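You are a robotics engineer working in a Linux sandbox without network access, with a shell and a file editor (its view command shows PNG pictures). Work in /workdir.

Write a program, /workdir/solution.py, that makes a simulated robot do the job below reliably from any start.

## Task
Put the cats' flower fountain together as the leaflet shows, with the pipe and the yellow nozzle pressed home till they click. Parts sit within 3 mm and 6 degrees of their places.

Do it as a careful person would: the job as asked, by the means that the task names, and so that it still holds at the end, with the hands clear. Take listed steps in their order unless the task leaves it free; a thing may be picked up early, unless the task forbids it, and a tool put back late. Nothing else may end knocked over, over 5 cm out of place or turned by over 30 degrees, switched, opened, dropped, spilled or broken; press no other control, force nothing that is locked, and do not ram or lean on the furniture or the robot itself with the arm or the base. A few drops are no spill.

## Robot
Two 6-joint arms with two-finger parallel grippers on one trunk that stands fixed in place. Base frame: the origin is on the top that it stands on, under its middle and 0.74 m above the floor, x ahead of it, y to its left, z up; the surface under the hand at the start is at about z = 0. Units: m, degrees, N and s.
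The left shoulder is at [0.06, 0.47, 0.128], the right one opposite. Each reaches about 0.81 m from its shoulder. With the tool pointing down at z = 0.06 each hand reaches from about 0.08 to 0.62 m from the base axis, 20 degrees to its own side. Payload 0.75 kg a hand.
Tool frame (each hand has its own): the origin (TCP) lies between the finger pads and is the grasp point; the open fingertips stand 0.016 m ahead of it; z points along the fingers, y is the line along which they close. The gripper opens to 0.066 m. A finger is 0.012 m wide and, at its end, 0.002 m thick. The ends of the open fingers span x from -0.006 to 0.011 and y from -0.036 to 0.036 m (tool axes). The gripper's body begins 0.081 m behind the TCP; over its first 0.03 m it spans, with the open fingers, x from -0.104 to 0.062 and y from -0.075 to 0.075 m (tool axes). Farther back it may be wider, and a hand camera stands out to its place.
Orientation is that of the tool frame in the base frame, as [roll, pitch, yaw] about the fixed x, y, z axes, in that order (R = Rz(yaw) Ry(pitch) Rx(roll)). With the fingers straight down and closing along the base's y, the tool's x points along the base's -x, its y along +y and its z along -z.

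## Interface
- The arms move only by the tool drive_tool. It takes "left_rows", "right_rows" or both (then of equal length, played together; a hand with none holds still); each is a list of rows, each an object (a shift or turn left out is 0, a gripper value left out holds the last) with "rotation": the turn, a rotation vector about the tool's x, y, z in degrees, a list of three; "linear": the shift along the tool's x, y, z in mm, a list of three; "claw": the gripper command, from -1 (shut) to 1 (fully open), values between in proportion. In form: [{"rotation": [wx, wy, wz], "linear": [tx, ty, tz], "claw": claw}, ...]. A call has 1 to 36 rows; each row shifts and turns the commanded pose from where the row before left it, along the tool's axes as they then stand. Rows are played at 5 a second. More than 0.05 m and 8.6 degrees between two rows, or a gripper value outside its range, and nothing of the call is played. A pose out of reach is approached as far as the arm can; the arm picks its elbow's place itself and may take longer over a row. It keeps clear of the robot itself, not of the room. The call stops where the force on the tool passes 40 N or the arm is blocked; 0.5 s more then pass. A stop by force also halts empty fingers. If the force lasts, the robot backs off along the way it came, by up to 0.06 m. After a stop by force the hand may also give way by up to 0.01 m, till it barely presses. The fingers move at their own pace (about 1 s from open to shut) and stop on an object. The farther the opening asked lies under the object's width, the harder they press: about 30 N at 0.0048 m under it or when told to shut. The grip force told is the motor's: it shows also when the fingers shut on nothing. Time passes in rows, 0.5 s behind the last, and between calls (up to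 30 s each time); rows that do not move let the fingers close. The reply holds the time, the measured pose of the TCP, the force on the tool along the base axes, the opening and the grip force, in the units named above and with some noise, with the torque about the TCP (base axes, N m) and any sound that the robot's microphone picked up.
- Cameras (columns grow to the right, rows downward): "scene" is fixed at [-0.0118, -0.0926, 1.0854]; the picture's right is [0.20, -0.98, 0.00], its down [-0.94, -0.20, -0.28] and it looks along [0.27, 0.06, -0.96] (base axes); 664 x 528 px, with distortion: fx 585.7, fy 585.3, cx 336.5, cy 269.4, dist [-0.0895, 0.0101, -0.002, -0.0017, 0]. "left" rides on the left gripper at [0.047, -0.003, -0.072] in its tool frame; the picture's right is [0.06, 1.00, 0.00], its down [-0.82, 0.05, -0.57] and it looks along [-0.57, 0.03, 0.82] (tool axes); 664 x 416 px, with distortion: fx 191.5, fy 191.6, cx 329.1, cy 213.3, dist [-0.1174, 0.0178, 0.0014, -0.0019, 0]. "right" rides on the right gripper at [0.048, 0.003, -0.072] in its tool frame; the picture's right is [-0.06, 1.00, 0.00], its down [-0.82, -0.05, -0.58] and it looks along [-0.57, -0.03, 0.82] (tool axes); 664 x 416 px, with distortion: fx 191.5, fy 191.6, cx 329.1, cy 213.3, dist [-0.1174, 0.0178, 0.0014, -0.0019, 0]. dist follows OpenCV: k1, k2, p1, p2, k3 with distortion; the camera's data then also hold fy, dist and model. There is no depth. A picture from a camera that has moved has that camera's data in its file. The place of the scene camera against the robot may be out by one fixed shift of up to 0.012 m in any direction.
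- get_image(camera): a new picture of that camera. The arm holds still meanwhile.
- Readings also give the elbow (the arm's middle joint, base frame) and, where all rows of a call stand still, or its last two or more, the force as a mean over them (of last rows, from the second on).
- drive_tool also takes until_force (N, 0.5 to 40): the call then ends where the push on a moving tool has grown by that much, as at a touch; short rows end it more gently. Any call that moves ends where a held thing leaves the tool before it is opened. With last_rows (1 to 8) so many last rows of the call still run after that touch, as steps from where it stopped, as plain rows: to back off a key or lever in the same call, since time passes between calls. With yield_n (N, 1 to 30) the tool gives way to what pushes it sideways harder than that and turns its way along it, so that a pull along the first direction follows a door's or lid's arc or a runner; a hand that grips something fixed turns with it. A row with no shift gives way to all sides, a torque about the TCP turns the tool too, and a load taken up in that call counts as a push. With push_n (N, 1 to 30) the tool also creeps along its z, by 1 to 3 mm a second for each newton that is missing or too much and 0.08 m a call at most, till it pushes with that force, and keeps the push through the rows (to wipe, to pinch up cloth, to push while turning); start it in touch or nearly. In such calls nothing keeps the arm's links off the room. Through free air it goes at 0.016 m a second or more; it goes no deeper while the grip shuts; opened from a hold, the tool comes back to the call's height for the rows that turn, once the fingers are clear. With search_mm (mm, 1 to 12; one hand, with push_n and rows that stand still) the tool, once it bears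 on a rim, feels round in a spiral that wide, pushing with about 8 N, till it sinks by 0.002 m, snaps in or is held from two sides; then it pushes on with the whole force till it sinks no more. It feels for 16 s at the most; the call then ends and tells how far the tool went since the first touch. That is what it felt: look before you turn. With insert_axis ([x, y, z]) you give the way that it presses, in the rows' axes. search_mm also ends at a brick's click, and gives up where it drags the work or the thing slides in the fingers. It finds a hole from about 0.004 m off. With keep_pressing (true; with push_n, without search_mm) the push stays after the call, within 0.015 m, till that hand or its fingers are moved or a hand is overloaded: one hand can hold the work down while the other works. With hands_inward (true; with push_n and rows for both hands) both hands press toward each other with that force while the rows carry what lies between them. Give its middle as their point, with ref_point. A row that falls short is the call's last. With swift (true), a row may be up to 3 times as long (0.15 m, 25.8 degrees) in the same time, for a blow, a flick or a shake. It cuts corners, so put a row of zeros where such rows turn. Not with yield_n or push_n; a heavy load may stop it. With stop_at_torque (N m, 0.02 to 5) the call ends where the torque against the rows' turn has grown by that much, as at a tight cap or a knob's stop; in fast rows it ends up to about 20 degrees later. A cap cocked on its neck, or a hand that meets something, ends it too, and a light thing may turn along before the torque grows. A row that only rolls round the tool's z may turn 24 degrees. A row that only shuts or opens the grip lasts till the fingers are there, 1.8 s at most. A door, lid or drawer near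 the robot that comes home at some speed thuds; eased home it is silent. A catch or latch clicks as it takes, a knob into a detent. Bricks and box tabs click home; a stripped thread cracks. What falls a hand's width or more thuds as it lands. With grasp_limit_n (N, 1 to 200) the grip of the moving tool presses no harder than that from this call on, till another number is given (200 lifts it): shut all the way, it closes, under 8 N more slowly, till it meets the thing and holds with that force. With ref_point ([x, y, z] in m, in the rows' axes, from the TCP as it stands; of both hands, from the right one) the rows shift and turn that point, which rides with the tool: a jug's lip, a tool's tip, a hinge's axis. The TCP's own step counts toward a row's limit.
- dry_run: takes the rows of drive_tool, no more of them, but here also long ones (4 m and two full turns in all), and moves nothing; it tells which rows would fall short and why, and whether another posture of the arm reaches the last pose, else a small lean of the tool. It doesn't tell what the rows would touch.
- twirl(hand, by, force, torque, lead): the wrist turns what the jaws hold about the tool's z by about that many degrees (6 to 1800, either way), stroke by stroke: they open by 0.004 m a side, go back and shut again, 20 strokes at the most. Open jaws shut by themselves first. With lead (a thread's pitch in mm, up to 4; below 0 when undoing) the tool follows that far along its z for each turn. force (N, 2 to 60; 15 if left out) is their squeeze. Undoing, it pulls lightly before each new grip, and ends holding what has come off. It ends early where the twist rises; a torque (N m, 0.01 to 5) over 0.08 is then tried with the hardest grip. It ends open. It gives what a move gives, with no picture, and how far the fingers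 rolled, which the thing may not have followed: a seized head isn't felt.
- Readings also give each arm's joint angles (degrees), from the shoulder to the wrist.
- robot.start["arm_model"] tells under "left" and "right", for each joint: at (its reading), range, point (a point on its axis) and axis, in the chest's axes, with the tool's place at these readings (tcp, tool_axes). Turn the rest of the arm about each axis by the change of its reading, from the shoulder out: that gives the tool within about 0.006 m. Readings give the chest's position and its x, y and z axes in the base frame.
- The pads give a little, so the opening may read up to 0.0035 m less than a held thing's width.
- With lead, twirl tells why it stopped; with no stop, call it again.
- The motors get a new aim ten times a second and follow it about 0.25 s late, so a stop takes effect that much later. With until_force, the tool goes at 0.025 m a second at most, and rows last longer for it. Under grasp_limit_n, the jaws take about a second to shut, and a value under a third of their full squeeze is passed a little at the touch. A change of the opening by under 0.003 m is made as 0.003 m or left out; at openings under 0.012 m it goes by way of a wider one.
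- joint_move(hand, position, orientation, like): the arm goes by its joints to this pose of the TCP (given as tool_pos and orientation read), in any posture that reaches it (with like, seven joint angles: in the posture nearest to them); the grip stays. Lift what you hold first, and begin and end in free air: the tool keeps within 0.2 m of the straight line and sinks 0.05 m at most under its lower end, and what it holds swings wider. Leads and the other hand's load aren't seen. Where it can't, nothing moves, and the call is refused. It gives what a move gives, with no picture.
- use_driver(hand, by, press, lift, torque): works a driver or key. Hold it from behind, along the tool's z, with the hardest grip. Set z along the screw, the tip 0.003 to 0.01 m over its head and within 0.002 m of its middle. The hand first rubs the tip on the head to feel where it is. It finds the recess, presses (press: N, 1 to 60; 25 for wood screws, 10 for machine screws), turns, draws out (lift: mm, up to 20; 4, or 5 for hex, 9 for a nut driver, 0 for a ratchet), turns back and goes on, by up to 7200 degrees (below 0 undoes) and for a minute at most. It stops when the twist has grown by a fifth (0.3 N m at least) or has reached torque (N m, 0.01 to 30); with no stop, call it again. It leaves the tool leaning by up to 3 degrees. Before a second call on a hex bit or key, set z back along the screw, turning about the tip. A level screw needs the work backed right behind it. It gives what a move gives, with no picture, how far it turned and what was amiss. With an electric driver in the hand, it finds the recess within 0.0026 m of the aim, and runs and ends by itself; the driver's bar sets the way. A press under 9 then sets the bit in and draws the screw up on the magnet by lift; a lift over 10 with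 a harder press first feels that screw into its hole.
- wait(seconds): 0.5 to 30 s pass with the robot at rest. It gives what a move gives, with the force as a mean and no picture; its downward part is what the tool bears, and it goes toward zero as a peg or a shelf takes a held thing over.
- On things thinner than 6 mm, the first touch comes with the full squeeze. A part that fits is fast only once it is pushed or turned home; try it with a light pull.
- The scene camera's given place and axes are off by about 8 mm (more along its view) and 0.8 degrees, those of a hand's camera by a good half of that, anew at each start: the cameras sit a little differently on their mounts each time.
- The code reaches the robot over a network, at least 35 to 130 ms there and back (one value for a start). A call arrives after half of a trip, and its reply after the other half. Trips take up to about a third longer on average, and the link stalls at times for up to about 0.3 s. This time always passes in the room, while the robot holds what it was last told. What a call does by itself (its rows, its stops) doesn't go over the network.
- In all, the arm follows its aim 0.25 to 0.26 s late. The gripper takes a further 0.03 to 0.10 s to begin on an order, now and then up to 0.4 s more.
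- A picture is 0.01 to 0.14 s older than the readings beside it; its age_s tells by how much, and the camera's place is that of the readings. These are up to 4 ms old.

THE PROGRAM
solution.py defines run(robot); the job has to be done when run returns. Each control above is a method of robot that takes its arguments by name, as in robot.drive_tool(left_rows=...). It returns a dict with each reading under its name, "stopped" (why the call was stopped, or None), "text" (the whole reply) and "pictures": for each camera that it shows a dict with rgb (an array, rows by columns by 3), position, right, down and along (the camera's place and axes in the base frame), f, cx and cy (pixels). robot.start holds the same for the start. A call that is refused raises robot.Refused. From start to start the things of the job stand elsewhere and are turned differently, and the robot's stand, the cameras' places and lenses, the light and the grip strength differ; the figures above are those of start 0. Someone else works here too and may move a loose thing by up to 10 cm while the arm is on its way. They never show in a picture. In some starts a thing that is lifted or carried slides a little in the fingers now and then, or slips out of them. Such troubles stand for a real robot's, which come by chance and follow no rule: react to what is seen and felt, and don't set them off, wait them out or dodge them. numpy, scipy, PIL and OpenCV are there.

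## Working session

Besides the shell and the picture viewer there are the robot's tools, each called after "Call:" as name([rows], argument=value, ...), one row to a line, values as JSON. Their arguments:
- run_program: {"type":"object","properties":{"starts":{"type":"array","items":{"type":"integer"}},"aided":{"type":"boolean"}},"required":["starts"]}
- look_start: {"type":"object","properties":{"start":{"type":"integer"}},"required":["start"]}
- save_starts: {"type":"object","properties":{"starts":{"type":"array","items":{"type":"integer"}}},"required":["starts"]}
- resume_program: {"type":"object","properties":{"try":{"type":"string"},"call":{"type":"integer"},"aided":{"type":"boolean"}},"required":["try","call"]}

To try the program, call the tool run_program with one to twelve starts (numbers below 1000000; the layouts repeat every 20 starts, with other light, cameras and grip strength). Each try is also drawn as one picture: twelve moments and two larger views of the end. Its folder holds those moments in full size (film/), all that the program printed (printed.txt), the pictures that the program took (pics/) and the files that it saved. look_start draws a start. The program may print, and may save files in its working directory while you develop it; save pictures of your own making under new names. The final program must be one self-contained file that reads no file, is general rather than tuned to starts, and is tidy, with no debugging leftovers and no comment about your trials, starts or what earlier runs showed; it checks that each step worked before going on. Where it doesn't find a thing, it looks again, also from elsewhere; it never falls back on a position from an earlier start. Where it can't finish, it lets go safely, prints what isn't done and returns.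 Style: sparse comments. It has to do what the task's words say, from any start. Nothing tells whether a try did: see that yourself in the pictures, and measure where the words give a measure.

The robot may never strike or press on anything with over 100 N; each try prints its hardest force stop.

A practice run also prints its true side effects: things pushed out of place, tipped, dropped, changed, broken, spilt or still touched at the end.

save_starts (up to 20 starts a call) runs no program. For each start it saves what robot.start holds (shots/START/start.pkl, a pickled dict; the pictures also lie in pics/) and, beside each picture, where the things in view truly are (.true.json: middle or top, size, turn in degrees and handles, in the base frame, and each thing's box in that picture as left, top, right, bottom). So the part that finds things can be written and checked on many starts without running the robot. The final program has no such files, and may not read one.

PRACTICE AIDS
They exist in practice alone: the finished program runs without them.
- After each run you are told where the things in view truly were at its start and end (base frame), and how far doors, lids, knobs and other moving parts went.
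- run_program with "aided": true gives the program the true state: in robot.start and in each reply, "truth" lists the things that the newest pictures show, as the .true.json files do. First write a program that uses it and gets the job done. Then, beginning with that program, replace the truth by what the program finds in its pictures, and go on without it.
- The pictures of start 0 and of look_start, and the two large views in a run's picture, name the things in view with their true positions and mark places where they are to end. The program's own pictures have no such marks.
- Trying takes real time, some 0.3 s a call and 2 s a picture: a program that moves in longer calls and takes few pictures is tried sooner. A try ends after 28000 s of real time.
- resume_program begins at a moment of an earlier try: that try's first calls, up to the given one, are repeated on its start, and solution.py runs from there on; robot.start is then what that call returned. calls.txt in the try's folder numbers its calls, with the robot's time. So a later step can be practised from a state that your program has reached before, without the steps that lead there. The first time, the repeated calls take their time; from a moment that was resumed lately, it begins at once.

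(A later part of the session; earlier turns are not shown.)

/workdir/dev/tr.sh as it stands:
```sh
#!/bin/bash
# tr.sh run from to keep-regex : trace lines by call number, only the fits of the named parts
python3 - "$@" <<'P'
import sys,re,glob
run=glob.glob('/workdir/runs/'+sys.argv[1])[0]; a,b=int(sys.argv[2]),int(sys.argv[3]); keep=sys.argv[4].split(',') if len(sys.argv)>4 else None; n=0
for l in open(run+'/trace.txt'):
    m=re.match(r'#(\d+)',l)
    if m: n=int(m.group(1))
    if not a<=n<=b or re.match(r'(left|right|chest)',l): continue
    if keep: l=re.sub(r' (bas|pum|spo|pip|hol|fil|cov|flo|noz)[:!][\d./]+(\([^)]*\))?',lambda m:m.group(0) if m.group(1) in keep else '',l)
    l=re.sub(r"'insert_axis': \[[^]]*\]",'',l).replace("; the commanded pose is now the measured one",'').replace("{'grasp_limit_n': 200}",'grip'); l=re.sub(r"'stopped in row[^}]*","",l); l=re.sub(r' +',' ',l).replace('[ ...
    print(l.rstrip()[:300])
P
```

Call:
run_program(starts=[172,173,174,175,176,177,178,179,180,181,182,183], aided=true)

```text
start 172: the program ran to its end; ended at 2472 s after 1463 calls; force stops 0; side effects: none; picture: runs/025_start172/film.png
truly, at the start (base frame, m): fountain basin middle [0.284, -0.047, 0.043], turned -112.0 degrees; fountain pump middle [0.271, 0.337, 0.026], turned -89.0 degrees; intake sponge middle [0.272, 0.27, 0.02], turned -89.0 degrees; filter holder middle [0.395, -0.357, 0.019], turned -91.0 degrees; carbon filter middle [0.263, -0.287, 0.017], turned -1.0 degrees; carbon filter middle [0.261, -0.423, 0.017], turned -1.0 degrees; fountain cover middle [0.405, 0.276, 0.019], turned -89.0 degrees; fountain flower middle [0.28, 0.143, 0.014], turned -89.0 degrees; riser pipe middle [0.273, 0.21, 0.054], turned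 -89.0 degrees; yellow nozzle middle [0.38, 0.135, 0.014], turned -89.0 degrees; flower fountain tray middle [0.358, 0.247, 0.013], turned -89.0 degrees; flower fountain leaflet middle [0.625, -0.017, 0.133], turned -90.0 degrees; flower fountain tray middle [0.35, -0.356, 0.008], turned -91.0 degrees; green shorts middle [0.365, 0.562, 0.036], its own corners (two of the hem, then the upper outer ends) [[0.404, 0.61, 0.005], [0.294, 0.59, 0.005], [0.277, 0.613, 0.03], [0.407, 0.653, 0.009]], the middle of its top edge [0.279, 0.57, 0.049], 19% lying open; clothes basket middle [0.355, 0.56, 0.043], turned -90.0 degrees
truly, at the end (base frame, m): fountain basin middle [0.282, -0.053, 0.043], turned -112.0 degrees; fountain pump middle [0.278, -0.061, 0.027], turned 68.0 degrees; intake sponge middle [0.265, -0.097, 0.021], turned -112.0 degrees; filter holder middle [0.395, -0.357, 0.019], turned -91.0 degrees; carbon filter middle [0.263, -0.287, 0.017], turned -1.0 degrees; carbon filter middle [0.261, -0.423, 0.017], turned -1.0 degrees; fountain cover middle [0.405, 0.276, 0.019], turned -89.0 degrees; fountain flower middle [0.28, 0.143, 0.014], turned -89.0 degrees; riser pipe middle [0.298, -0.011, 0.052], turned 142.0 degrees; yellow nozzle middle [0.38, 0.135, 0.014], turned -89.0 degrees; green shorts middle [0.365, 0.562, 0.036], its own corners (two of the hem, then the upper outer ends) [[0.404, 0.61, 0.005], [0.294, 0.59, 0.005], [0.277, 0.613, 0.03], [0.407, 0.653, 0.009]], the middle of its top edge [0.279, 0.57, 0.049], 19% lying open; clothes basket middle [0.355, 0.56, 0.043], turned -90.0 degrees; flower fountain tray middle [0.35, -0.356, 0.008], turned -91.0 degrees; flower fountain tray middle [0.358, 0.247, 0.013], turned -89.0 degrees
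Trouble with the pump: the pump does not go in.
Trouble with the pump: the pump has slipped out of the fingers.
Trouble with the pipe: the pipe is not where it was.
Trouble with the pipe: the pipe is not where it was.
Trouble with the pipe: no hand can take the pipe to its place.
Stopped: the pipe would not go into its place. Not in place: pipe, holder, filter, filter, cover, flower, nozzle
calls 1463 t 2471.9 cpu 402

start 173: the program ran to its end; ended at 813 s after 493 calls; force stops 0; side effects: none; picture: runs/025_start173/film.png
truly, at the start (base frame, m): fountain basin middle [0.346, -0.062, 0.043], turned 172.0 degrees; fountain pump middle [0.265, 0.303, 0.026], turned -92.0 degrees; intake sponge middle [0.263, 0.237, 0.02], turned -92.0 degrees; filter holder middle [0.395, -0.39, 0.019], turned -94.0 degrees; carbon filter middle [0.267, -0.313, 0.017], turned -4.0 degrees; carbon filter middle [0.258, -0.448, 0.017], turned -4.0 degrees; fountain cover middle [0.396, 0.234, 0.019], turned -92.0 degrees; fountain flower middle [0.262, 0.109, 0.014], turned -92.0 degrees; riser pipe middle [0.26, 0.177, 0.054], turned -92.0 degrees; yellow nozzle middle [0.362, 0.095, 0.014], turned -92.0 degrees; flower fountain tray middle [0.346, 0.208, 0.013], turned -92.0 degrees; flower fountain leaflet middle [0.628, -0.084, 0.133], turned -90.0 degrees; flower fountain tray middle [0.35, -0.387, 0.008], turned -94.0 degrees; green shorts middle [0.365, 0.512, 0.036], its own corners (two of the hem, then the upper outer ends) [[0.404, 0.56, 0.005], [0.294, 0.54, 0.005], [0.277, 0.563, 0.03], [0.407, 0.603, 0.009]], the middle of its top edge [0.279, 0.52, 0.049], 19% lying open; clothes basket middle [0.355, 0.51, 0.043], turned -90.0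 degrees
truly, at the end (base frame, m): fountain basin middle [0.346, -0.062, 0.043], turned 172.0 degrees; filter holder middle [0.347, -0.062, 0.068], turned -8.0 degrees; carbon filter middle [0.291, -0.053, 0.07], turned -8.0 degrees; fountain cover middle [0.346, -0.062, 0.093], turned -8.0 degrees; fountain flower middle [0.346, -0.062, 0.116], turned -7.0 degrees; yellow nozzle middle [0.346, -0.063, 0.135], turned -25.0 degrees; green shorts middle [0.365, 0.512, 0.036], its own corners (two of the hem, then the upper outer ends) [[0.404, 0.56, 0.005], [0.294, 0.54, 0.005], [0.277, 0.563, 0.03], [0.407, 0.603, 0.009]], the middle of its top edge [0.279, 0.52, 0.049], 19% lying open; clothes basket middle [0.355, 0.51, 0.043], turned -90.0 degrees; flower fountain tray middle [0.35, -0.387, 0.008], turned -94.0 degrees; flower fountain tray middle [0.346, 0.208, 0.013], turned -92.0 degrees
The fountain is put together.
calls 493 t 812.6 cpu 98

start 174: the program ran to its end; ended at 783 s after 474 calls; force stops 0; side effects: none; picture: runs/025_start174/film.png
truly, at the start (base frame, m): fountain basin middle [0.4, -0.072, 0.043], turned -179.0 degrees; fountain pump middle [0.247, 0.338, 0.026], turned -87.0 degrees; intake sponge middle [0.251, 0.271, 0.02], turned -87.0 degrees; filter holder middle [0.396, -0.354, 0.019], turned -97.0 degrees; carbon filter middle [0.272, -0.27, 0.017], turned -7.0 degrees; carbon filter middle [0.255, -0.405, 0.017], turned -7.0 degrees; fountain cover middle [0.383, 0.281, 0.019], turned -87.0 degrees; fountain flower middle [0.262, 0.144, 0.014], turned -87.0 degrees; riser pipe middle [0.254, 0.211, 0.054], turned -87.0 degrees; yellow nozzle middle [0.363, 0.139, 0.014], turned -87.0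 degrees; flower fountain tray middle [0.337, 0.25, 0.013], turned -87.0 degrees; flower fountain leaflet middle [0.625, -0.04, 0.133], turned -90.0 degrees; green shorts middle [0.365, 0.562, 0.036], its own corners (two of the hem, then the upper outer ends) [[0.404, 0.61, 0.005], [0.294, 0.59, 0.005], [0.277, 0.613, 0.03], [0.407, 0.653, 0.009]], the middle of its top edge [0.279, 0.57, 0.049], 19% lying open; clothes basket middle [0.355, 0.56, 0.043], turned -90.0 degrees; flower fountain tray middle [0.351, -0.348, 0.008], turned -97.0 degrees
truly, at the end (base frame, m): fountain basin middle [0.4, -0.072, 0.043], turned -179.0 degrees; filter holder middle [0.4, -0.072, 0.068], turned 1.0 degrees; carbon filter middle [0.343, -0.073, 0.07], turned 1.0 degrees; fountain cover middle [0.399, -0.072, 0.093], turned -179.0 degrees; fountain flower middle [0.399, -0.071, 0.116], turned -175.0 degrees; yellow nozzle middle [0.399, -0.072, 0.135], turned -16.0 degrees; green shorts middle [0.365, 0.562, 0.036], its own corners (two of the hem, then the upper outer ends) [[0.404, 0.61, 0.005], [0.294, 0.59, 0.005], [0.277, 0.613, 0.03], [0.407, 0.653, 0.009]], the middle of its top edge [0.279, 0.57, 0.049], 19% lying open; flower fountain tray middle [0.351, -0.348, 0.008], turned -97.0 degrees; clothes basket middle [0.355, 0.56, 0.043], turned -90.0 degrees; flower fountain tray middle [0.337, 0.25, 0.013], turned -87.0 degrees
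The fountain is put together.
calls 474 t 782.6 cpu 100

start 175: the program ran to its end; ended at 1077 s after 658 calls; force stops 0; side effects: none; picture: runs/025_start175/film.png
truly, at the start (base frame, m): fountain basin middle [0.37, -0.1, 0.043], turned 3.0 degrees; fountain pump middle [0.262, 0.274, 0.026], turned -90.0 degrees; intake sponge middle [0.262, 0.207, 0.02], turned -90.0 degrees; filter holder middle [0.394, -0.381, 0.019], turned -91.0 degrees; carbon filter middle [0.263, -0.31, 0.017], turned -1.0 degrees; carbon filter middle [0.26, -0.446, 0.017], turned -1.0 degrees; fountain cover middle [0.395, 0.21, 0.019], turned -90.0 degrees; fountain flower middle [0.267, 0.08, 0.014], turned -90.0 degrees; riser pipe middle [0.262, 0.147, 0.054], turned -90.0 degrees; yellow nozzle middle [0.367, 0.07, 0.014], turned -90.0 degrees; flower fountain tray middle [0.347, 0.182, 0.013], turned -90.0 degrees; flower fountain leaflet middle [0.619, -0.168, 0.133], turned -91.0 degrees; flower fountain tray middle [0.349, -0.38, 0.008], turned -91.0 degrees; green shorts middle [0.365, 0.462, 0.036], its own corners (two of the hem, then the upper outer ends) [[0.404, 0.51, 0.005], [0.294, 0.49, 0.005], [0.277, 0.513, 0.03], [0.407, 0.553, 0.009]], the middle of its top edge [0.279, 0.47, 0.049], 19% lying open; clothes basket middle [0.355, 0.46, 0.043], turned -90.0 degrees
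truly, at the end (base frame, m): fountain basin middle [0.37, -0.1, 0.043], turned 3.0 degrees; filter holder middle [0.37, -0.1, 0.068], turned 3.0 degrees; carbon filter middle [0.314, -0.103, 0.07], turned 3.0 degrees; fountain cover middle [0.37, -0.1, 0.093], turned 3.0 degrees; fountain flower middle [0.37, -0.101, 0.116], turned -117.0 degrees; yellow nozzle middle [0.371, -0.101, 0.135], turned -8.0 degrees; green shorts middle [0.365, 0.462, 0.036], its own corners (two of the hem, then the upper outer ends) [[0.404, 0.51, 0.005], [0.294, 0.49, 0.005], [0.277, 0.513, 0.03], [0.407, 0.553, 0.009]], the middle of its top edge [0.279, 0.47, 0.049], 19% lying open; clothes basket middle [0.355, 0.46, 0.043], turned -90.0 degrees; flower fountain tray middle [0.349, -0.38, 0.008], turned -91.0 degrees; flower fountain tray middle [0.347, 0.181, 0.013], turned -90.0 degrees; flower fountain leaflet middle [0.619, -0.168, 0.133], turned -91.0 degrees
Trouble with the cover: the cover does not go in.
The fountain is put together.
calls 658 t 1076.5 cpu 114

start 176: the program ran to its end; ended at 986 s after 605 calls; force stops 0; side effects: none; picture: runs/025_start176/film.png
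truly, at the start (base frame, m): fountain basin middle [0.339, -0.035, 0.043], turned -170.0 degrees; fountain pump middle [0.268, 0.366, 0.026], turned -88.0 degrees; intake sponge middle [0.27, 0.299, 0.02], turned -88.0 degrees; filter holder middle [0.402, -0.3, 0.019], turned -91.0 degrees; carbon filter middle [0.27, -0.23, 0.017], turned -1.0 degrees; carbon filter middle [0.268, -0.366, 0.017], turned -1.0 degrees; fountain cover middle [0.403, 0.308, 0.019], turned -88.0 degrees; fountain flower middle [0.28, 0.173, 0.014], turned -88.0 degrees; riser pipe middle [0.272, 0.24, 0.054], turned -88.0 degrees; yellow nozzle middle [0.38, 0.167, 0.014], turned -88.0 degrees; flower fountain tray middle [0.356, 0.278, 0.013], turned -88.0 degrees; flower fountain tray middle [0.357, -0.299, 0.008], turned -91.0 degrees; flower fountain leaflet middle [0.625, -0.04, 0.133], turned -90.0 degrees; green shorts middle [0.365, 0.562, 0.036], its own corners (two of the hem, then the upper outer ends) [[0.404, 0.61, 0.005], [0.294, 0.59, 0.005], [0.277, 0.613, 0.03], [0.407, 0.653, 0.009]], the middle of its top edge [0.279, 0.57, 0.049], 19% lying open; clothes basket middle [0.355, 0.56, 0.043], turned -90.0 degrees
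truly, at the end (base frame, m): fountain basin middle [0.339, -0.036, 0.043], turned -170.0 degrees; filter holder middle [0.339, -0.036, 0.068], turned -170.0 degrees; carbon filter middle [0.283, -0.046, 0.07], turned 10.0 degrees; fountain cover middle [0.339, -0.036, 0.093], turned -170.0 degrees; fountain flower middle [0.339, -0.036, 0.116], turned -50.0 degrees; yellow nozzle middle [0.339, -0.036, 0.135], turned -58.0 degrees; green shorts middle [0.365, 0.562, 0.036], its own corners (two of the hem, then the upper outer ends) [[0.404, 0.61, 0.005], [0.294, 0.59, 0.005], [0.277, 0.613, 0.03], [0.407, 0.653, 0.009]], the middle of its top edge [0.279, 0.57, 0.049], 19% lying open; clothes basket middle [0.355, 0.56, 0.043], turned -90.0 degrees; flower fountain tray middle [0.357, -0.299, 0.008], turned -91.0 degrees; flower fountain tray middle [0.357, 0.277, 0.013], turned -88.0 degrees
Trouble with the pump: the pump has slipped out of the fingers.
Trouble with the pump: the pump does not go in.
The fountain is put together.
calls 605 t 986.3 cpu 126

start 177: the program ran to its end; ended at 811 s after 496 calls; force stops 0; side effects: none; picture: runs/025_start177/film.png
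truly, at the start (base frame, m): fountain basin middle [0.403, -0.041, 0.043], turned 172.0 degrees; fountain pump middle [0.27, 0.307, 0.026], turned -90.0 degrees; intake sponge middle [0.27, 0.24, 0.02], turned -90.0 degrees; filter holder middle [0.392, -0.326, 0.019], turned -87.0 degrees; carbon filter middle [0.255, -0.266, 0.017], turned 3.0 degrees; carbon filter middle [0.263, -0.401, 0.017], turned 3.0 degrees; fountain cover middle [0.403, 0.243, 0.019], turned -90.0 degrees; fountain flower middle [0.275, 0.113, 0.014], turned -90.0 degrees; riser pipe middle [0.27, 0.18, 0.054], turned -90.0 degrees; yellow nozzle middle [0.375, 0.103, 0.014], turned -90.0 degrees; flower fountain tray middle [0.355, 0.215, 0.013], turned -90.0 degrees; flower fountain tray middle [0.347, -0.328, 0.008], turned -87.0 degrees; flower fountain leaflet middle [0.625, -0.09, 0.133], turned -90.0 degrees; green shorts middle [0.365, 0.512, 0.036], its own corners (two of the hem, then the upper outer ends) [[0.404, 0.56, 0.005], [0.294, 0.54, 0.005], [0.277, 0.563, 0.03], [0.407, 0.603, 0.009]], the middle of its top edge [0.279, 0.52, 0.049], 19% lying open; clothes basket middle [0.355, 0.51, 0.043], turned -90.0 degrees
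truly, at the end (base frame, m): fountain basin middle [0.403, -0.041, 0.043], turned 172.0 degrees; filter holder middle [0.404, -0.041, 0.068], turned -8.0 degrees; carbon filter middle [0.349, -0.033, 0.07], turned -8.0 degrees; fountain cover middle [0.403, -0.041, 0.093], turned -8.0 degrees; fountain flower middle [0.403, -0.041, 0.116], turned -7.0 degrees; yellow nozzle middle [0.404, -0.042, 0.135], turned -47.0 degrees; green shorts middle [0.365, 0.512, 0.036], its own corners (two of the hem, then the upper outer ends) [[0.404, 0.56, 0.005], [0.294, 0.54, 0.005], [0.277, 0.563, 0.03], [0.407, 0.603, 0.009]], the middle of its top edge [0.279, 0.52, 0.049], 19% lying open; clothes basket middle [0.355, 0.51, 0.043], turned -90.0 degrees; flower fountain tray middle [0.347, -0.328, 0.008], turned -87.0 degrees; flower fountain tray middle [0.355, 0.215, 0.013], turned -90.0 degrees
The fountain is put together.
calls 496 t 811.0 cpu 89

start 178: the program ran to its end; ended at 813 s after 487 calls; force stops 0; side effects: none; picture: runs/025_start178/film.png
truly, at the start (base frame, m): fountain basin middle [0.367, -0.108, 0.043], turned -20.0 degrees; fountain pump middle [0.272, 0.282, 0.026], turned -92.0 degrees; intake sponge middle [0.269, 0.215, 0.02], turned -92.0 degrees; filter holder middle [0.391, -0.432, 0.019], turned -82.0 degrees; carbon filter middle [0.249, -0.383, 0.017], turned 8.0 degrees; carbon filter middle [0.268, -0.517, 0.017], turned 8.0 degrees; fountain cover middle [0.402, 0.213, 0.019], turned -92.0 degrees; fountain flower middle [0.268, 0.088, 0.014], turned -92.0 degrees; riser pipe middle [0.266, 0.155, 0.054], turned -92.0 degrees; yellow nozzle middle [0.368, 0.074, 0.014], turned -92.0 degrees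; flower fountain tray middle [0.353, 0.187, 0.013], turned -92.0 degrees; flower fountain leaflet middle [0.625, -0.09, 0.133], turned -90.0 degrees; flower fountain tray middle [0.346, -0.438, 0.008], turned -82.0 degrees; green shorts middle [0.365, 0.512, 0.036], its own corners (two of the hem, then the upper outer ends) [[0.404, 0.56, 0.005], [0.294, 0.54, 0.005], [0.277, 0.563, 0.03], [0.407, 0.603, 0.009]], the middle of its top edge [0.279, 0.52, 0.049], 19% lying open; clothes basket middle [0.355, 0.51, 0.043], turned -90.0 degrees
truly, at the end (base frame, m): fountain basin middle [0.367, -0.108, 0.043], turned -20.0 degrees; filter holder middle [0.367, -0.108, 0.068], turned -20.0 degrees; carbon filter middle [0.313, -0.089, 0.07], turned -20.0 degrees; fountain cover middle [0.367, -0.108, 0.093], turned 160.0 degrees; fountain flower middle [0.367, -0.108, 0.116], turned -139.0 degrees; yellow nozzle middle [0.367, -0.108, 0.135], turned -27.0 degrees; green shorts middle [0.365, 0.512, 0.036], its own corners (two of the hem, then the upper outer ends) [[0.404, 0.56, 0.005], [0.294, 0.54, 0.005], [0.277, 0.563, 0.03], [0.407, 0.603, 0.009]], the middle of its top edge [0.279, 0.52, 0.049], 19% lying open; clothes basket middle [0.355, 0.51, 0.043], turned -90.0 degrees; flower fountain tray middle [0.346, -0.438, 0.008], turned -82.0 degrees; flower fountain tray middle [0.352, 0.186, 0.013], turned -92.0 degrees
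Trouble with the holder: the holder is not where it was.
The fountain is put together.
calls 487 t 813.0 cpu 105

start 179: the program ran to its end; ended at 733 s after 462 calls; force stops 0; side effects: none; picture: runs/025_start179/film.png
truly, at the start (base frame, m): fountain basin middle [0.3, -0.031, 0.043], turned 29.0 degrees; fountain pump middle [0.27, 0.357, 0.026], turned -90.0 degrees; intake sponge middle [0.27, 0.29, 0.02], turned -90.0 degrees; filter holder middle [0.4, -0.345, 0.019], turned -90.0 degrees; carbon filter middle [0.267, -0.277, 0.017], turned 0.0 degrees; carbon filter middle [0.267, -0.413, 0.017], turned 0.0 degrees; fountain cover middle [0.403, 0.293, 0.019], turned -90.0 degrees; fountain flower middle [0.275, 0.163, 0.014], turned -90.0 degrees; riser pipe middle [0.27, 0.23, 0.054], turned -90.0 degrees; yellow nozzle middle [0.375, 0.153, 0.014], turned -90.0 degrees; flower fountain tray middle [0.355, 0.265, 0.013], turned -90.0 degrees; flower fountain leaflet middle [0.618, -0.072, 0.133], turned -91.0 degrees; flower fountain tray middle [0.355, -0.345, 0.008], turned -90.0 degrees; green shorts middle [0.365, 0.562, 0.036], its own corners (two of the hem, then the upper outer ends) [[0.404, 0.61, 0.005], [0.294, 0.59, 0.005], [0.277, 0.613, 0.03], [0.407, 0.653, 0.009]], the middle of its top edge [0.279, 0.57, 0.049], 19% lying open; clothes basket middle [0.355, 0.56, 0.043], turned -90.0 degrees
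truly, at the end (base frame, m): fountain basin middle [0.3, -0.031, 0.043], turned 29.0 degrees; filter holder middle [0.299, -0.03, 0.068], turned 30.0 degrees; carbon filter middle [0.251, -0.058, 0.07], turned 30.0 degrees; carbon filter middle [0.348, -0.002, 0.07], turned -150.0 degrees; fountain cover middle [0.299, -0.03, 0.093], turned -151.0 degrees; fountain flower middle [0.299, -0.031, 0.116], turned -91.0 degrees; yellow nozzle middle [0.3, -0.031, 0.135], turned -110.0 degrees; green shorts middle [0.365, 0.562, 0.036], its own corners (two of the hem, then the upper outer ends) [[0.404, 0.61, 0.005], [0.294, 0.59, 0.005], [0.277, 0.613, 0.03], [0.407, 0.653, 0.009]], the middle of its top edge [0.279, 0.57, 0.049], 19% lying open; clothes basket middle [0.355, 0.56, 0.043], turned -90.0 degrees; flower fountain tray middle [0.355, -0.345, 0.008], turned -90.0 degrees; flower fountain tray middle [0.355, 0.265, 0.013], turned -90.0 degrees
Trouble with the filter: the filter is not where it was.
The fountain is put together.
calls 462 t 733.1 cpu 87

start 180: the program ran to its end; ended at 931 s after 571 calls; force stops 0; side effects: none; picture: runs/025_start180/film.png
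truly, at the start (base frame, m): fountain basin middle [0.378, -0.045, 0.043], turned 136.0 degrees; fountain pump middle [0.248, 0.338, 0.026], turned -88.0 degrees; intake sponge middle [0.25, 0.271, 0.02], turned -88.0 degrees; filter holder middle [0.392, -0.378, 0.019], turned -96.0 degrees; carbon filter middle [0.268, -0.295, 0.017], turned -6.0 degrees; carbon filter middle [0.253, -0.43, 0.017], turned -6.0 degrees; fountain cover middle [0.383, 0.279, 0.019], turned -88.0 degrees; fountain flower middle [0.26, 0.144, 0.014], turned -88.0 degrees; riser pipe middle [0.252, 0.211, 0.054], turned -88.0 degrees; yellow nozzle middle [0.36, 0.138, 0.014], turned -88.0 degrees; flower fountain tray middle [0.336, 0.249, 0.013], turned -88.0 degrees; flower fountain leaflet middle [0.623, -0.028, 0.133], turned -90.0 degrees; flower fountain tray middle [0.348, -0.373, 0.008], turned -96.0 degrees; green shorts middle [0.364, 0.562, 0.036], its own corners (two of the hem, then the upper outer ends) [[0.404, 0.61, 0.005], [0.294, 0.591, 0.005], [0.277, 0.613, 0.03], [0.407, 0.653, 0.009]], the middle of its top edge [0.279, 0.57, 0.049], 19% lying open; clothes basket middle [0.355, 0.56, 0.043], turned -90.0 degrees
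truly, at the end (base frame, m): fountain basin middle [0.378, -0.045, 0.043], turned 136.0 degrees; filter holder middle [0.379, -0.046, 0.068], turned -44.0 degrees; carbon filter middle [0.338, -0.006, 0.07], turned -44.0 degrees; fountain cover middle [0.378, -0.046, 0.093], turned -44.0 degrees; fountain flower middle [0.378, -0.046, 0.116], turned 16.0 degrees; yellow nozzle middle [0.378, -0.046, 0.135], turned -2.0 degrees; flower fountain tray middle [0.348, -0.373, 0.008], turned -96.0 degrees; green shorts middle [0.364, 0.562, 0.036], its own corners (two of the hem, then the upper outer ends) [[0.404, 0.61, 0.005], [0.294, 0.591, 0.005], [0.277, 0.613, 0.03], [0.407, 0.653, 0.009]], the middle of its top edge [0.279, 0.57, 0.049], 19% lying open; clothes basket middle [0.355, 0.56, 0.043], turned -90.0 degrees; flower fountain tray middle [0.336, 0.249, 0.013], turned -88.0 degrees
Trouble with the pump: the pump has slipped out of the fingers.
Trouble with the holder: the holder has slipped out of the fingers.
The fountain is put together.
calls 571 t 930.8 cpu 111

start 181: the program ran to its end; ended at 759 s after 474 calls; force stops 0; side effects: none; picture: runs/025_start181/film.png
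truly, at the start (base frame, m): fountain basin middle [0.28, -0.03, 0.043], turned -154.0 degrees; fountain pump middle [0.259, 0.356, 0.026], turned -90.0 degrees; intake sponge middle [0.259, 0.289, 0.02], turned -90.0 degrees; filter holder middle [0.391, -0.375, 0.019], turned -83.0 degrees; carbon filter middle [0.25, -0.325, 0.017], turned 7.0 degrees; carbon filter middle [0.268, -0.46, 0.017], turned 7.0 degrees; fountain cover middle [0.392, 0.292, 0.019], turned -90.0 degrees; fountain flower middle [0.263, 0.162, 0.014], turned -90.0 degrees; riser pipe middle [0.258, 0.229, 0.054], turned -90.0 degrees; yellow nozzle middle [0.363, 0.152, 0.014], turned -90.0 degrees; flower fountain tray middle [0.344, 0.264, 0.013], turned -90.0 degrees; flower fountain leaflet middle [0.614, 0.025, 0.133], turned -93.0 degrees; green shorts middle [0.365, 0.562, 0.036], its own corners (two of the hem, then the upper outer ends) [[0.404, 0.61, 0.005], [0.294, 0.59, 0.005], [0.277, 0.613, 0.03], [0.407, 0.653, 0.009]], the middle of its top edge [0.279, 0.57, 0.049], 19% lying open; clothes basket middle [0.355, 0.56, 0.043], turned -90.0 degrees; flower fountain tray middle [0.346, -0.381, 0.008], turned -83.0 degrees
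truly, at the end (base frame, m): fountain basin middle [0.28, -0.03, 0.043], turned -154.0 degrees; filter holder middle [0.28, -0.03, 0.068], turned 26.0 degrees; carbon filter middle [0.23, -0.055, 0.07], turned 26.0 degrees; carbon filter middle [0.33, -0.004, 0.07], turned -154.0 degrees; fountain cover middle [0.28, -0.03, 0.093], turned -154.0 degrees; fountain flower middle [0.28, -0.03, 0.116], turned -94.0 degrees; yellow nozzle middle [0.28, -0.03, 0.135], turned -103.0 degrees; flower fountain tray middle [0.346, -0.381, 0.008], turned -83.0 degrees; green shorts middle [0.365, 0.562, 0.036], its own corners (two of the hem, then the upper outer ends) [[0.404, 0.61, 0.005], [0.294, 0.59, 0.005], [0.277, 0.613, 0.03], [0.407, 0.653, 0.009]], the middle of its top edge [0.279, 0.57, 0.049], 19% lying open; clothes basket middle [0.355, 0.56, 0.043], turned -90.0 degrees; flower fountain tray middle [0.344, 0.264, 0.013], turned -90.0 degrees
Trouble with the filter: the filter has slipped out of the fingers.
Trouble with the cover: the cover is not where it was.
The fountain is put together.
calls 474 t 759.1 cpu 94

start 182: the program ran to its end; ended at 824 s after 508 calls; force stops 0; side effects: none; picture: runs/025_start182/film.png
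truly, at the start (base frame, m): fountain basin middle [0.356, -0.048, 0.043], turned -6.0 degrees; fountain pump middle [0.227, 0.331, 0.026], turned -78.0 degrees; intake sponge middle [0.241, 0.266, 0.02], turned -78.0 degrees; filter holder middle [0.407, -0.38, 0.019], turned -91.0 degrees; carbon filter middle [0.276, -0.309, 0.017], turned -1.0 degrees; carbon filter middle [0.272, -0.445, 0.017], turned -1.0 degrees; fountain cover middle [0.37, 0.297, 0.019], turned -78.0 degrees; fountain flower middle [0.272, 0.143, 0.014], turned -78.0 degrees; riser pipe middle [0.253, 0.207, 0.054], turned -78.0 degrees; yellow nozzle middle [0.372, 0.154, 0.014], turned -78.0 degrees; flower fountain tray middle [0.329, 0.259, 0.013], turned -78.0 degrees; flower fountain leaflet middle [0.625, -0.04, 0.133], turned -90.0 degrees; flower fountain tray middle [0.362, -0.379, 0.008], turned -91.0 degrees; green shorts middle [0.365, 0.562, 0.036], its own corners (two of the hem, then the upper outer ends) [[0.404, 0.61, 0.005], [0.294, 0.59, 0.005], [0.277, 0.613, 0.03], [0.407, 0.653, 0.009]], the middle of its top edge [0.279, 0.57, 0.049], 19% lying open; clothes basket middle [0.355, 0.56, 0.043], turned -90.0 degrees
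truly, at the end (base frame, m): fountain basin middle [0.356, -0.048, 0.043], turned -6.0 degrees; filter holder middle [0.356, -0.048, 0.068], turned -6.0 degrees; carbon filter middle [0.301, -0.041, 0.07], turned -6.0 degrees; fountain cover middle [0.356, -0.048, 0.093], turned 174.0 degrees; fountain flower middle [0.356, -0.047, 0.116], turned -63.0 degrees; yellow nozzle middle [0.356, -0.048, 0.135], turned -64.0 degrees; green shorts middle [0.365, 0.562, 0.036], its own corners (two of the hem, then the upper outer ends) [[0.404, 0.61, 0.005], [0.294, 0.59, 0.005], [0.277, 0.613, 0.03], [0.407, 0.653, 0.009]], the middle of its top edge [0.279, 0.57, 0.049], 19% lying open; flower fountain tray middle [0.362, -0.379, 0.008], turned -91.0 degrees; clothes basket middle [0.355, 0.56, 0.043], turned -90.0 degrees; flower fountain tray middle [0.329, 0.259, 0.013], turned -78.0 degrees
The fountain is put together.
calls 508 t 823.7 cpu 97

start 183: the program ran to its end; ended at 801 s after 495 calls; force stops 0; side effects: none; picture: runs/025_start183/film.png
truly, at the start (base frame, m): fountain basin middle [0.314, -0.039, 0.043], turned -6.0 degrees; fountain pump middle [0.276, 0.359, 0.026], turned -91.0 degrees; intake sponge middle [0.275, 0.292, 0.02], turned -91.0 degrees; filter holder middle [0.393, -0.375, 0.019], turned -92.0 degrees; carbon filter middle [0.262, -0.302, 0.017], turned -2.0 degrees; carbon filter middle [0.258, -0.438, 0.017], turned -2.0 degrees; fountain cover middle [0.409, 0.293, 0.019], turned -91.0 degrees; fountain flower middle [0.279, 0.165, 0.014], turned -91.0 degrees; riser pipe middle [0.275, 0.232, 0.054], turned -91.0 degrees; yellow nozzle middle [0.379, 0.154, 0.014], turned -91.0 degrees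; flower fountain tray middle [0.36, 0.266, 0.013], turned -91.0 degrees; flower fountain leaflet middle [0.626, -0.057, 0.133], turned -90.0 degrees; green shorts middle [0.365, 0.562, 0.036], its own corners (two of the hem, then the upper outer ends) [[0.404, 0.61, 0.005], [0.294, 0.59, 0.005], [0.277, 0.613, 0.03], [0.407, 0.653, 0.009]], the middle of its top edge [0.279, 0.57, 0.049], 19% lying open; clothes basket middle [0.355, 0.56, 0.043], turned -90.0 degrees; flower fountain tray middle [0.348, -0.373, 0.008], turned -92.0 degrees
truly, at the end (base frame, m): fountain basin middle [0.314, -0.039, 0.043], turned -6.0 degrees; filter holder middle [0.315, -0.039, 0.068], turned -6.0 degrees; carbon filter middle [0.259, -0.034, 0.07], turned -6.0 degrees; fountain cover middle [0.315, -0.04, 0.093], turned 174.0 degrees; fountain flower middle [0.315, -0.04, 0.116], turned 114.0 degrees; yellow nozzle middle [0.315, -0.04, 0.135], turned -65.0 degrees; flower fountain tray middle [0.348, -0.373, 0.008], turned -92.0 degrees; green shorts middle [0.365, 0.562, 0.036], its own corners (two of the hem, then the upper outer ends) [[0.404, 0.61, 0.005], [0.294, 0.59, 0.005], [0.277, 0.613, 0.03], [0.407, 0.653, 0.009]], the middle of its top edge [0.279, 0.57, 0.049], 19% lying open; clothes basket middle [0.355, 0.56, 0.043], turned -90.0 degrees; flower fountain tray middle [0.36, 0.266, 0.013], turned -91.0 degrees
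Trouble with the cover: the cover is not where it was.
The fountain is put together.
calls 495 t 801.0 cpu 92
```

```bash
cd /workdir; python3 dev/sum.py '025_*' | cut -c1-900; python3 dev/end.py '025_*'
```

```text
172: |pum@29.... i.. i feel.. i..... i..... i feel... i T107<the pump does not go in> |pum@107 DOWN |pum@119 STOP135 T136<ump has slipped out of the fingers> |pum@136 RECOVER136 cT DOWN |pum@171 DOWN |pum@197.. i |spo@233. i |pip@271. i..... i UNSEATED342 |pip@342.... i.. i UNSEATED421 |pip@421..... i.... i UNSEATED504 |pip@504.. i. i UNSEATED581 |pip@581 T585<the pipe is not where it was> |pip@585 RECOVER585 cF cT..... i..... i UNSEATED688 |pip@688. i.. i UNSEATED757 |pip@757.. i.. i UNSEATED833 |pip@833..... i.. i UNSEATED910 |pip@910.. i.. i UNSEATED985 |pip@985.. i... i UNSEATED1059 |pip@1059. i.... i UNSEATED1137 |pip@1137..... i.... i UNSEATED1218 |pip@1218... i... i UNSEATED1296 |pip@1296.. i.. i UNSEATED1367 |pip@1367. i.... i UNSEATED1449 |pip@1449 T1453<the pipe is not where it was> |pip@1453 RECOVER1453 cT T1462<and can take the pipe to its place> end 1463
173: |pum@27 DOWN |pum@51.. i |spo@89 DOWN |spo@114... i |pip@151. i... i snap(25.0) |hol@211... i |fil@271... i |fil@308... i |cov@343... i |flo@396.... i |noz@446. i snap(23.2) end 493
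174: |pum@25 DOWN |pum@51. i |spo@87 DOWN |spo@112.. i |pip@150... i snap(21.1) |hol@200.... i |fil@260.. i |fil@295.. i |cov@330.. i |flo@384.. i |noz@424.... i snap(22.8) end 474
175: |pum@25 DOWN |pum@49. i |spo@84 DOWN |spo@109.... i |pip@148.... i snap(21.3) |hol@201. i |fil@257.... i |fil@294.. i |cov@327... i.... i.. i.... i..... i... i T498<the cover does not go in> |cov@498 DOWN |cov@510..... i |flo@567.. i |noz@608... i snap(24.6) end 658
176: |pum@25 STOP42 T43<ump has slipped out of the fingers> |pum@43 RECOVER43 cT DOWN |pum@76..... i.... i feel..... i..... i... i feel..... i T154<the pump does not go in> |pum@154 DOWN |pum@165.. i |spo@199 DOWN |spo@224... i |pip@262... i.... i feel snap(23.7) |hol@325.... i |fil@384... i |fil@420.. i |cov@456.... i |flo@511.. i |noz@557... i snap(21.7) end 605
177: |pum@25 DOWN |pum@52.. i |spo@89 DOWN |spo@114.. i |pip@150.... i... i snap(22.2) |hol@215... i |fil@276. i |fil@309... i |cov@344.... i |flo@400... i |noz@447... i snap(19.5) end 496
178: |pum@25 DOWN |pum@49.. i |spo@87 DOWN |spo@113.. i |pip@149.. i snap(22.5) |hol@197 T203<the holder is not where it was> |hol@203 RECOVER203 cT.. i |fil@267... i |fil@305.... i |cov@341... i |flo@394... i |noz@437.. i snap(17.7) end 487
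179: |pum@27..... i.. i |spo@73..... i |pip@111..... i snap(20.6) |hol@163.. i |fil@224.. i |fil@262 T269<the filter is not where it was> |fil@269 RECOVER269 cT.. i |cov@312.. i |flo@364... i |noz@411.... i snap(20.1) end 462
180: |pum@27 thud(-0.5) STOP41 T42<ump has slipped out of the fingers> |pum@42 RECOVER42 cT DOWN |pum@75..... i |spo@114... i |pip@154. i snap(16.7) |hol@201 STOP216 T216<der has slipped out of the fingers> |hol@216 RECOVER216 cT.. i |fil@282... i |fil@315... i |cov@350..... i.. i..... i... i |flo@473.... i |noz@523. i snap(21.3) end 571
181: |pum@27..... i |spo@65... i |pip@103.... i snap(21.2) |hol@154. i |fil@209.. i |fil@245 STOP261 T262<ter has slipped out of the fingers> |fil@262 RECOVER262 cT..... i |cov@308 T315<the cover is not where it was> |cov@315 RECOVER315 cT... i |flo@377.... i |noz@426... i snap(16.3) end 474
182: |pum@27 DOWN |pum@51.. i |spo@87 DOWN |spo@112.. i |pip@148... i snap(16.4) |hol@201... i |fil@261... i |fil@297.. i |cov@331..... i.. i |flo@410... i |noz@458.... i snap(18.9) end 508
183: |pum@27..... i.. i |spo@76..... i |pip@114..... i snap(23.2) |hol@168.... i..... i |fil@254.... i |fil@292.. i |cov@326 T333<the cover is not where it was> |cov@333 RECOVER333 cT..... i |flo@396..... i |noz@444..... i snap(17.0) end 495
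025_start172 snaps 0 only 7 pump(1 -1 0 y-180 t0) holder(240 219 -49 y21 t0) cover(-351 -9 -74 y23 t0) flower(-181 -75 -102 y0 t0) pipe(-45 -1 -33 y0 t78) nozzle(-211 20 -121 y0 t0)
025_start173 snaps 2 
025_start174 snaps 2 
025_start175 snaps 2 
025_start176 snaps 2 
025_start177 snaps 2 
025_start178 snaps 2 
025_start179 snaps 2 
025_start180 snaps 2 
025_start181 snaps 2 
025_start182 snaps 2  nozzle(0 0 0 y0 t4)
025_start183 snaps 2 
```

```bash
cd /workdir; dev/tr.sh 025_start172 1 75 pum,bas | cut -c1-200 | grep -v "find \(spo\|fil\|flo\|noz\|pip\)"
```

```text
#3 t3.4 l 11 [279.4 439.4 244.0] F [5.5 -3.6 3.5] w65.9
#4 t7.5 r 17 [279.9 -440.9 243.2] F [5.2 1.7 3.4] w65.9
#5 SCENE
 find cover scene 0.95/197 ('[419.9 268.5 4.7]/-89', '(14.9 -7.5 -0.3 y0.4 t0/0)')
 find holder scene 0.84/206 ('[413.3 -365.1 5.3]/-91', '(18.3 -8.1 -0.2 y0.0 t0/0)')
 find basin scene 0.80/358 ('[300.4 -53.9 -0.0]/-112', '(16.4 -6.9 -0.5 y0.3 t0/0)')
#6 t12.7 l 12 [414.6 277.7 156.6] F [-7.0 4.2 -2.1] w65.9
#7 LEFT bas:0.84/18/1.2(11.7 -6.2 -0.5 y0.8 t0/0)
#8 t16.4 l 12 [270.4 438.0 235.1] F [5.0 -1.4 3.2] w65.9
#9 t19.1 r 10 [414.4 -360.7 155.8] F [-7.1 -3.0 -2.5] w65.9
#10 RIGHT bas!0.46/12/0.1(9.8 -4.2 -0.5 y0.6 t0/0)
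#11 t22.3 r 10 [272.1 -442.0 237.8] F [5.0 1.7 3.6] w65.9
#12 SCENE bas:0.85/358/1.2(9.9 -4.1 -0.5 y0.6 t0/0)
== orient basin call 12
#13 SCENE bas:0.84/358/1.1(9.9 -4.0 -0.5 y0.5 t0/0)
 vote basin -29
#14 t28.4 r 18 [286.4 -41.0 172.6] F [-5.9 -13.5 -5.0] w65.9
#15 RIGHT bas:0.82/307/1.5(9.2 -3.1 -0.5 y0.5 t0/0)
 vote basin -33
== search [filter,filter,pipe,pump,flower,sponge,nozzle] call 15
#16 t33.2 r 18 [270.9 -440.4 235.9] F [4.8 2.1 2.3] w65.9
#17 SCENE bas:0.84/358/1.0(9.2 -3.1 -0.5 y0.5 t0/0)
 find pump scene 0.73/154 ('[279.4 335.7 5.0]/-88', '(8.4 -1.3 -0.5 y0.7 t0/0)')
#18 t39.8 r 12 [270.6 -293.0 146.6] F [-4.3 -3.8 -2.3] w65.9
#19 RIGHT bas:0.86/87/1.7(8.8 -2.4 -0.5 y0.3 t0/0)
#20 t43.4 r 12 [269.2 -439.9 239.8] F [0.3 0.8 -3.6] w65.9
#21 t46.6 l 13 [277.5 204.5 179.8] F [-4.7 6.1 -1.9] w65.9
#22 LEFT bas:0.82/108/1.0(7.6 -2.3 -0.5 y0.6 t0/0) pum:0.81/147/1.1(6.2 -0.3 -1.6 y0.5 t0/0)
#23 t50.1 l 9 [383.2 127.5 146.6] F [-8.3 7.9 -3.0] w65.9
#24 LEFT bas:0.78/119/2.7(7.4 -2.2 -0.5 y0.6 t0/0)
#25 t53.2 l 8 [354.7 237.8 168.2] F [7.0 -5.0 1.3] w65.9
#26 LEFT bas:0.69/39/1.1(7.5 -2.2 -0.5 y0.6 t0/0) pum:0.64/74/1.8
== orient pump call 26
#27 SCENE bas:0.85/358/1.0(7.5 -2.1 -0.5 y0.6 t0/0) pum:0.76/154/0.4
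 vote pump -35
#28 t56.8 l 8 [279.2 329.5 154.4] F [4.8 -4.8 0.2] w65.9
#29 LEFT pum:0.81/140/1.5(6.2 0.1 -0.9 y0.7 t0/0)
 vote pump -35
== advance pump call 29
== fetch pump call 29
== plan pump [288.6 -56.6 6.0]/-111 call 29
#30 t63.4 l 27 [272.8 336.5 156.5] F [5.6 -3.8 1.6] w65.9
#31 t64.8 l 3 grip [272.9 336.5 156.4] F [5.4 -3.2 0.8] w47.9
#32 LEFT pum:0.86/136/1.6(6.1 0.1 -0.8 y0.7 t0/0)
#33 t67.6 l 9 [269.4 335.7 78.8] F [0.9 0.2 4.0] w47.9
#34 LEFT pum:0.78/132/1.4(6.1 0.2 -0.6 y0.5 t0/0)
#35 t69.6 l 5 [270.5 337.5 49.3] F [0.5 -0.7 4.4] w47.9
#36 LEFT pum:0.74/130/1.0(6.2 0.2 -0.4 y0.5 t0/0)
#37 t72.2 l 5 [271.5 337.2 36.3] F [0.7 0.3 3.8] w47.9
#38 LEFT pum:0.67/125/1.5(6.2 0.1 -0.2 y0.4 t0/0)
#39 LEFT pum:0.69/125/0.8(6.3 0.0 -0.1 y0.4 t0/0)
#40 t75.7 l 3 grip [271.1 337.0 35.3] F [4.9 -1.0 2.4] w33.1
#41 t77.9 l 8 [272.6 337.0 61.3] F [0.2 0.7 -5.7] w33.1
#42 LEFT pum:0.65/104/0.9(6.1 -0.1 0.8 y-0.0 t1/1)
#43 t80.7 l 8 [271.4 336.3 153.1] F [-0.5 1.2 -5.6] w33.1
== plan pump [288.8 -56.5 6.0]/-111 call 43
== put pump left call 43
#44 t84.8 l 17 [278.6 -61.3 141.7] F [-6.7 16.3 -4.0] w33.1
#45 LEFT bas:0.83/249/3.7(7.7 -1.7 -0.5 y0.6 t0/0) pum:0.63/104/0.5(6.8 -2.4 1.0 y0.3 t2/1)
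#46 t88.7 l 13 [280.9 -57.6 55.1] F [0.0 -1.8 1.3] w33.1
#47 LEFT bas:0.65/87/2.4(7.7 -1.6 -0.5 y0.6 t0/0) pum:0.84/106/2.4*0.70(7.6 0.4 -1.2 y0.7 t8/1)
#48 t91.8 l 5 [279.1 -58.8 49.1] F [5.8 -13.7 -2.8] w33.1
#49 LEFT bas:0.69/44/2.5(7.7 -1.6 -0.5 y0.6 t0/0) pum:0.74/107/1.6(7.8 0.1 -1.9 y0.9 t1/8)
== align pump left 11.5 call 49
#50 t95.1 l 8 [280.0 -59.8 53.6] F [-1.4 1.7 2.5] w33.1
 miss [0.6 -0.3 4.6]
#51 t97.4 l 8 [280.7 -60.7 51.4] F [0.7 -0.3 2.5] w33.1
 miss [1.5 -1.0 2.4]
#52 t99.6 l 8 [279.7 -58.7 48.9] F [-1.1 0.7 2.2] w33.1
 miss [0.5 0.9 -0.1]
#53 t101.8 l 8 [279.3 -60.2 49.0] F [-1.0 -1.0 1.7] w33.1
 miss [0.1 -0.4 0.0]
== insert pump left [left] 0 call 53
#54 t103.4 l 5 [279.6 -60.1 47.1] F [3.3 -6.3 2.3] w33.1
#55 t105.0 l 5 [277.5 -60.0 43.9] F [0.7 -1.2 4.3] w33.1
#56 t106.8 l 6 [277.4 -60.4 44.0] F [-4.2 8.4 3.8] w33.1
#57 t109.0 l 8 [277.3 -61.3 43.8] F [-1.9 3.5 8.6] w33.1
#58 LEFT bas:0.77/23/1.0(7.7 -1.5 -0.5 y0.6 t0/0) pum:0.69/92/2.0(7.4 0.3 -2.6 y0.9 t1/9)
== insert -> False
#59 t111.1 l 5 [277.5 -61.8 48.6] F [0.4 -1.7 -6.4] w33.1
#60 LEFT bas:0.74/37/1.5(7.7 -1.5 -0.5 y0.6 t0/0) pum:0.75/108/1.3(7.5 1.0 -1.8 y1.0 t1/9)
== align pump left 11.5 call 60
#61 t114.4 l 8 [279.0 -59.5 50.3] F [0.8 -1.7 2.6] w33.1
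 miss [-0.5 0.3 0.8]
#62 t116.6 l 8 [280.2 -59.5 48.8] F [0.2 -1.4 2.3] w33.1
 miss [0.7 0.1 -0.8]
== insert pump left [left] 1 call 62
#63 t118.2 l 5 [278.0 -60.7 46.2] F [-2.8 7.1 0.9] w33.1
#64 t119.8 l 5 [277.2 -61.6 45.9] F [0.2 -3.4 7.4] w33.1
#65 t128.0 l 5 feel [277.6 -61.6 43.5] F [0.8 -0.5 1.3] w33.1 stopped in row 5 (left hand): it sank and bears again, or is held from two sides
#66 LEFT bas:0.70/24/2.2(6.7 -0.5 -0.5 y0.6 t0/0) pum:0.67/92/1.5(6.8 1.0 -2.0 y2.1 t2/11)
== insert -> False
#67 t130.1 l 5 [275.9 -63.1 55.4] F [0.0 0.3 -5.0] w33.1
#68 LEFT bas:0.66/61/1.7(6.7 -0.6 -0.5 y0.6 t0/0) pum:0.75/108/1.5(6.6 1.6 -2.3 y0.5 t3/11)
== align pump left 11.5 call 68
#69 t133.1 l 8 [279.9 -61.5 54.0] F [0.3 -0.7 2.5] w33.1
 miss [-1.3 -1.5 4.5]
#70 t135.3 l 8 [280.7 -60.9 51.3] F [-0.1 -0.2 1.4] w33.1
 miss [-0.3 -0.6 1.9]
== insert pump left [left] 2 call 70
#71 t136.9 l 5 [280.8 -60.9 50.0] F [-3.0 3.1 1.4] w33.1
#72 t138.7 l 6 [281.2 -59.9 47.2] F [-2.1 2.9 4.6] w33.1
#73 t140.6 l 6 [281.5 -60.9 47.5] F [0.7 -2.0 6.7] w33.1
#74 t142.8 l 8 [281.8 -62.4 47.4] F [0.9 -1.4 9.2] w33.1
#75 LEFT bas:0.65/37/0.7(6.7 -0.6 -0.5 y0.6 t0/0) pum:0.75/108/3.1(6.9 0.8 -1.5 y0.6 t1/9)
== insert -> False
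```

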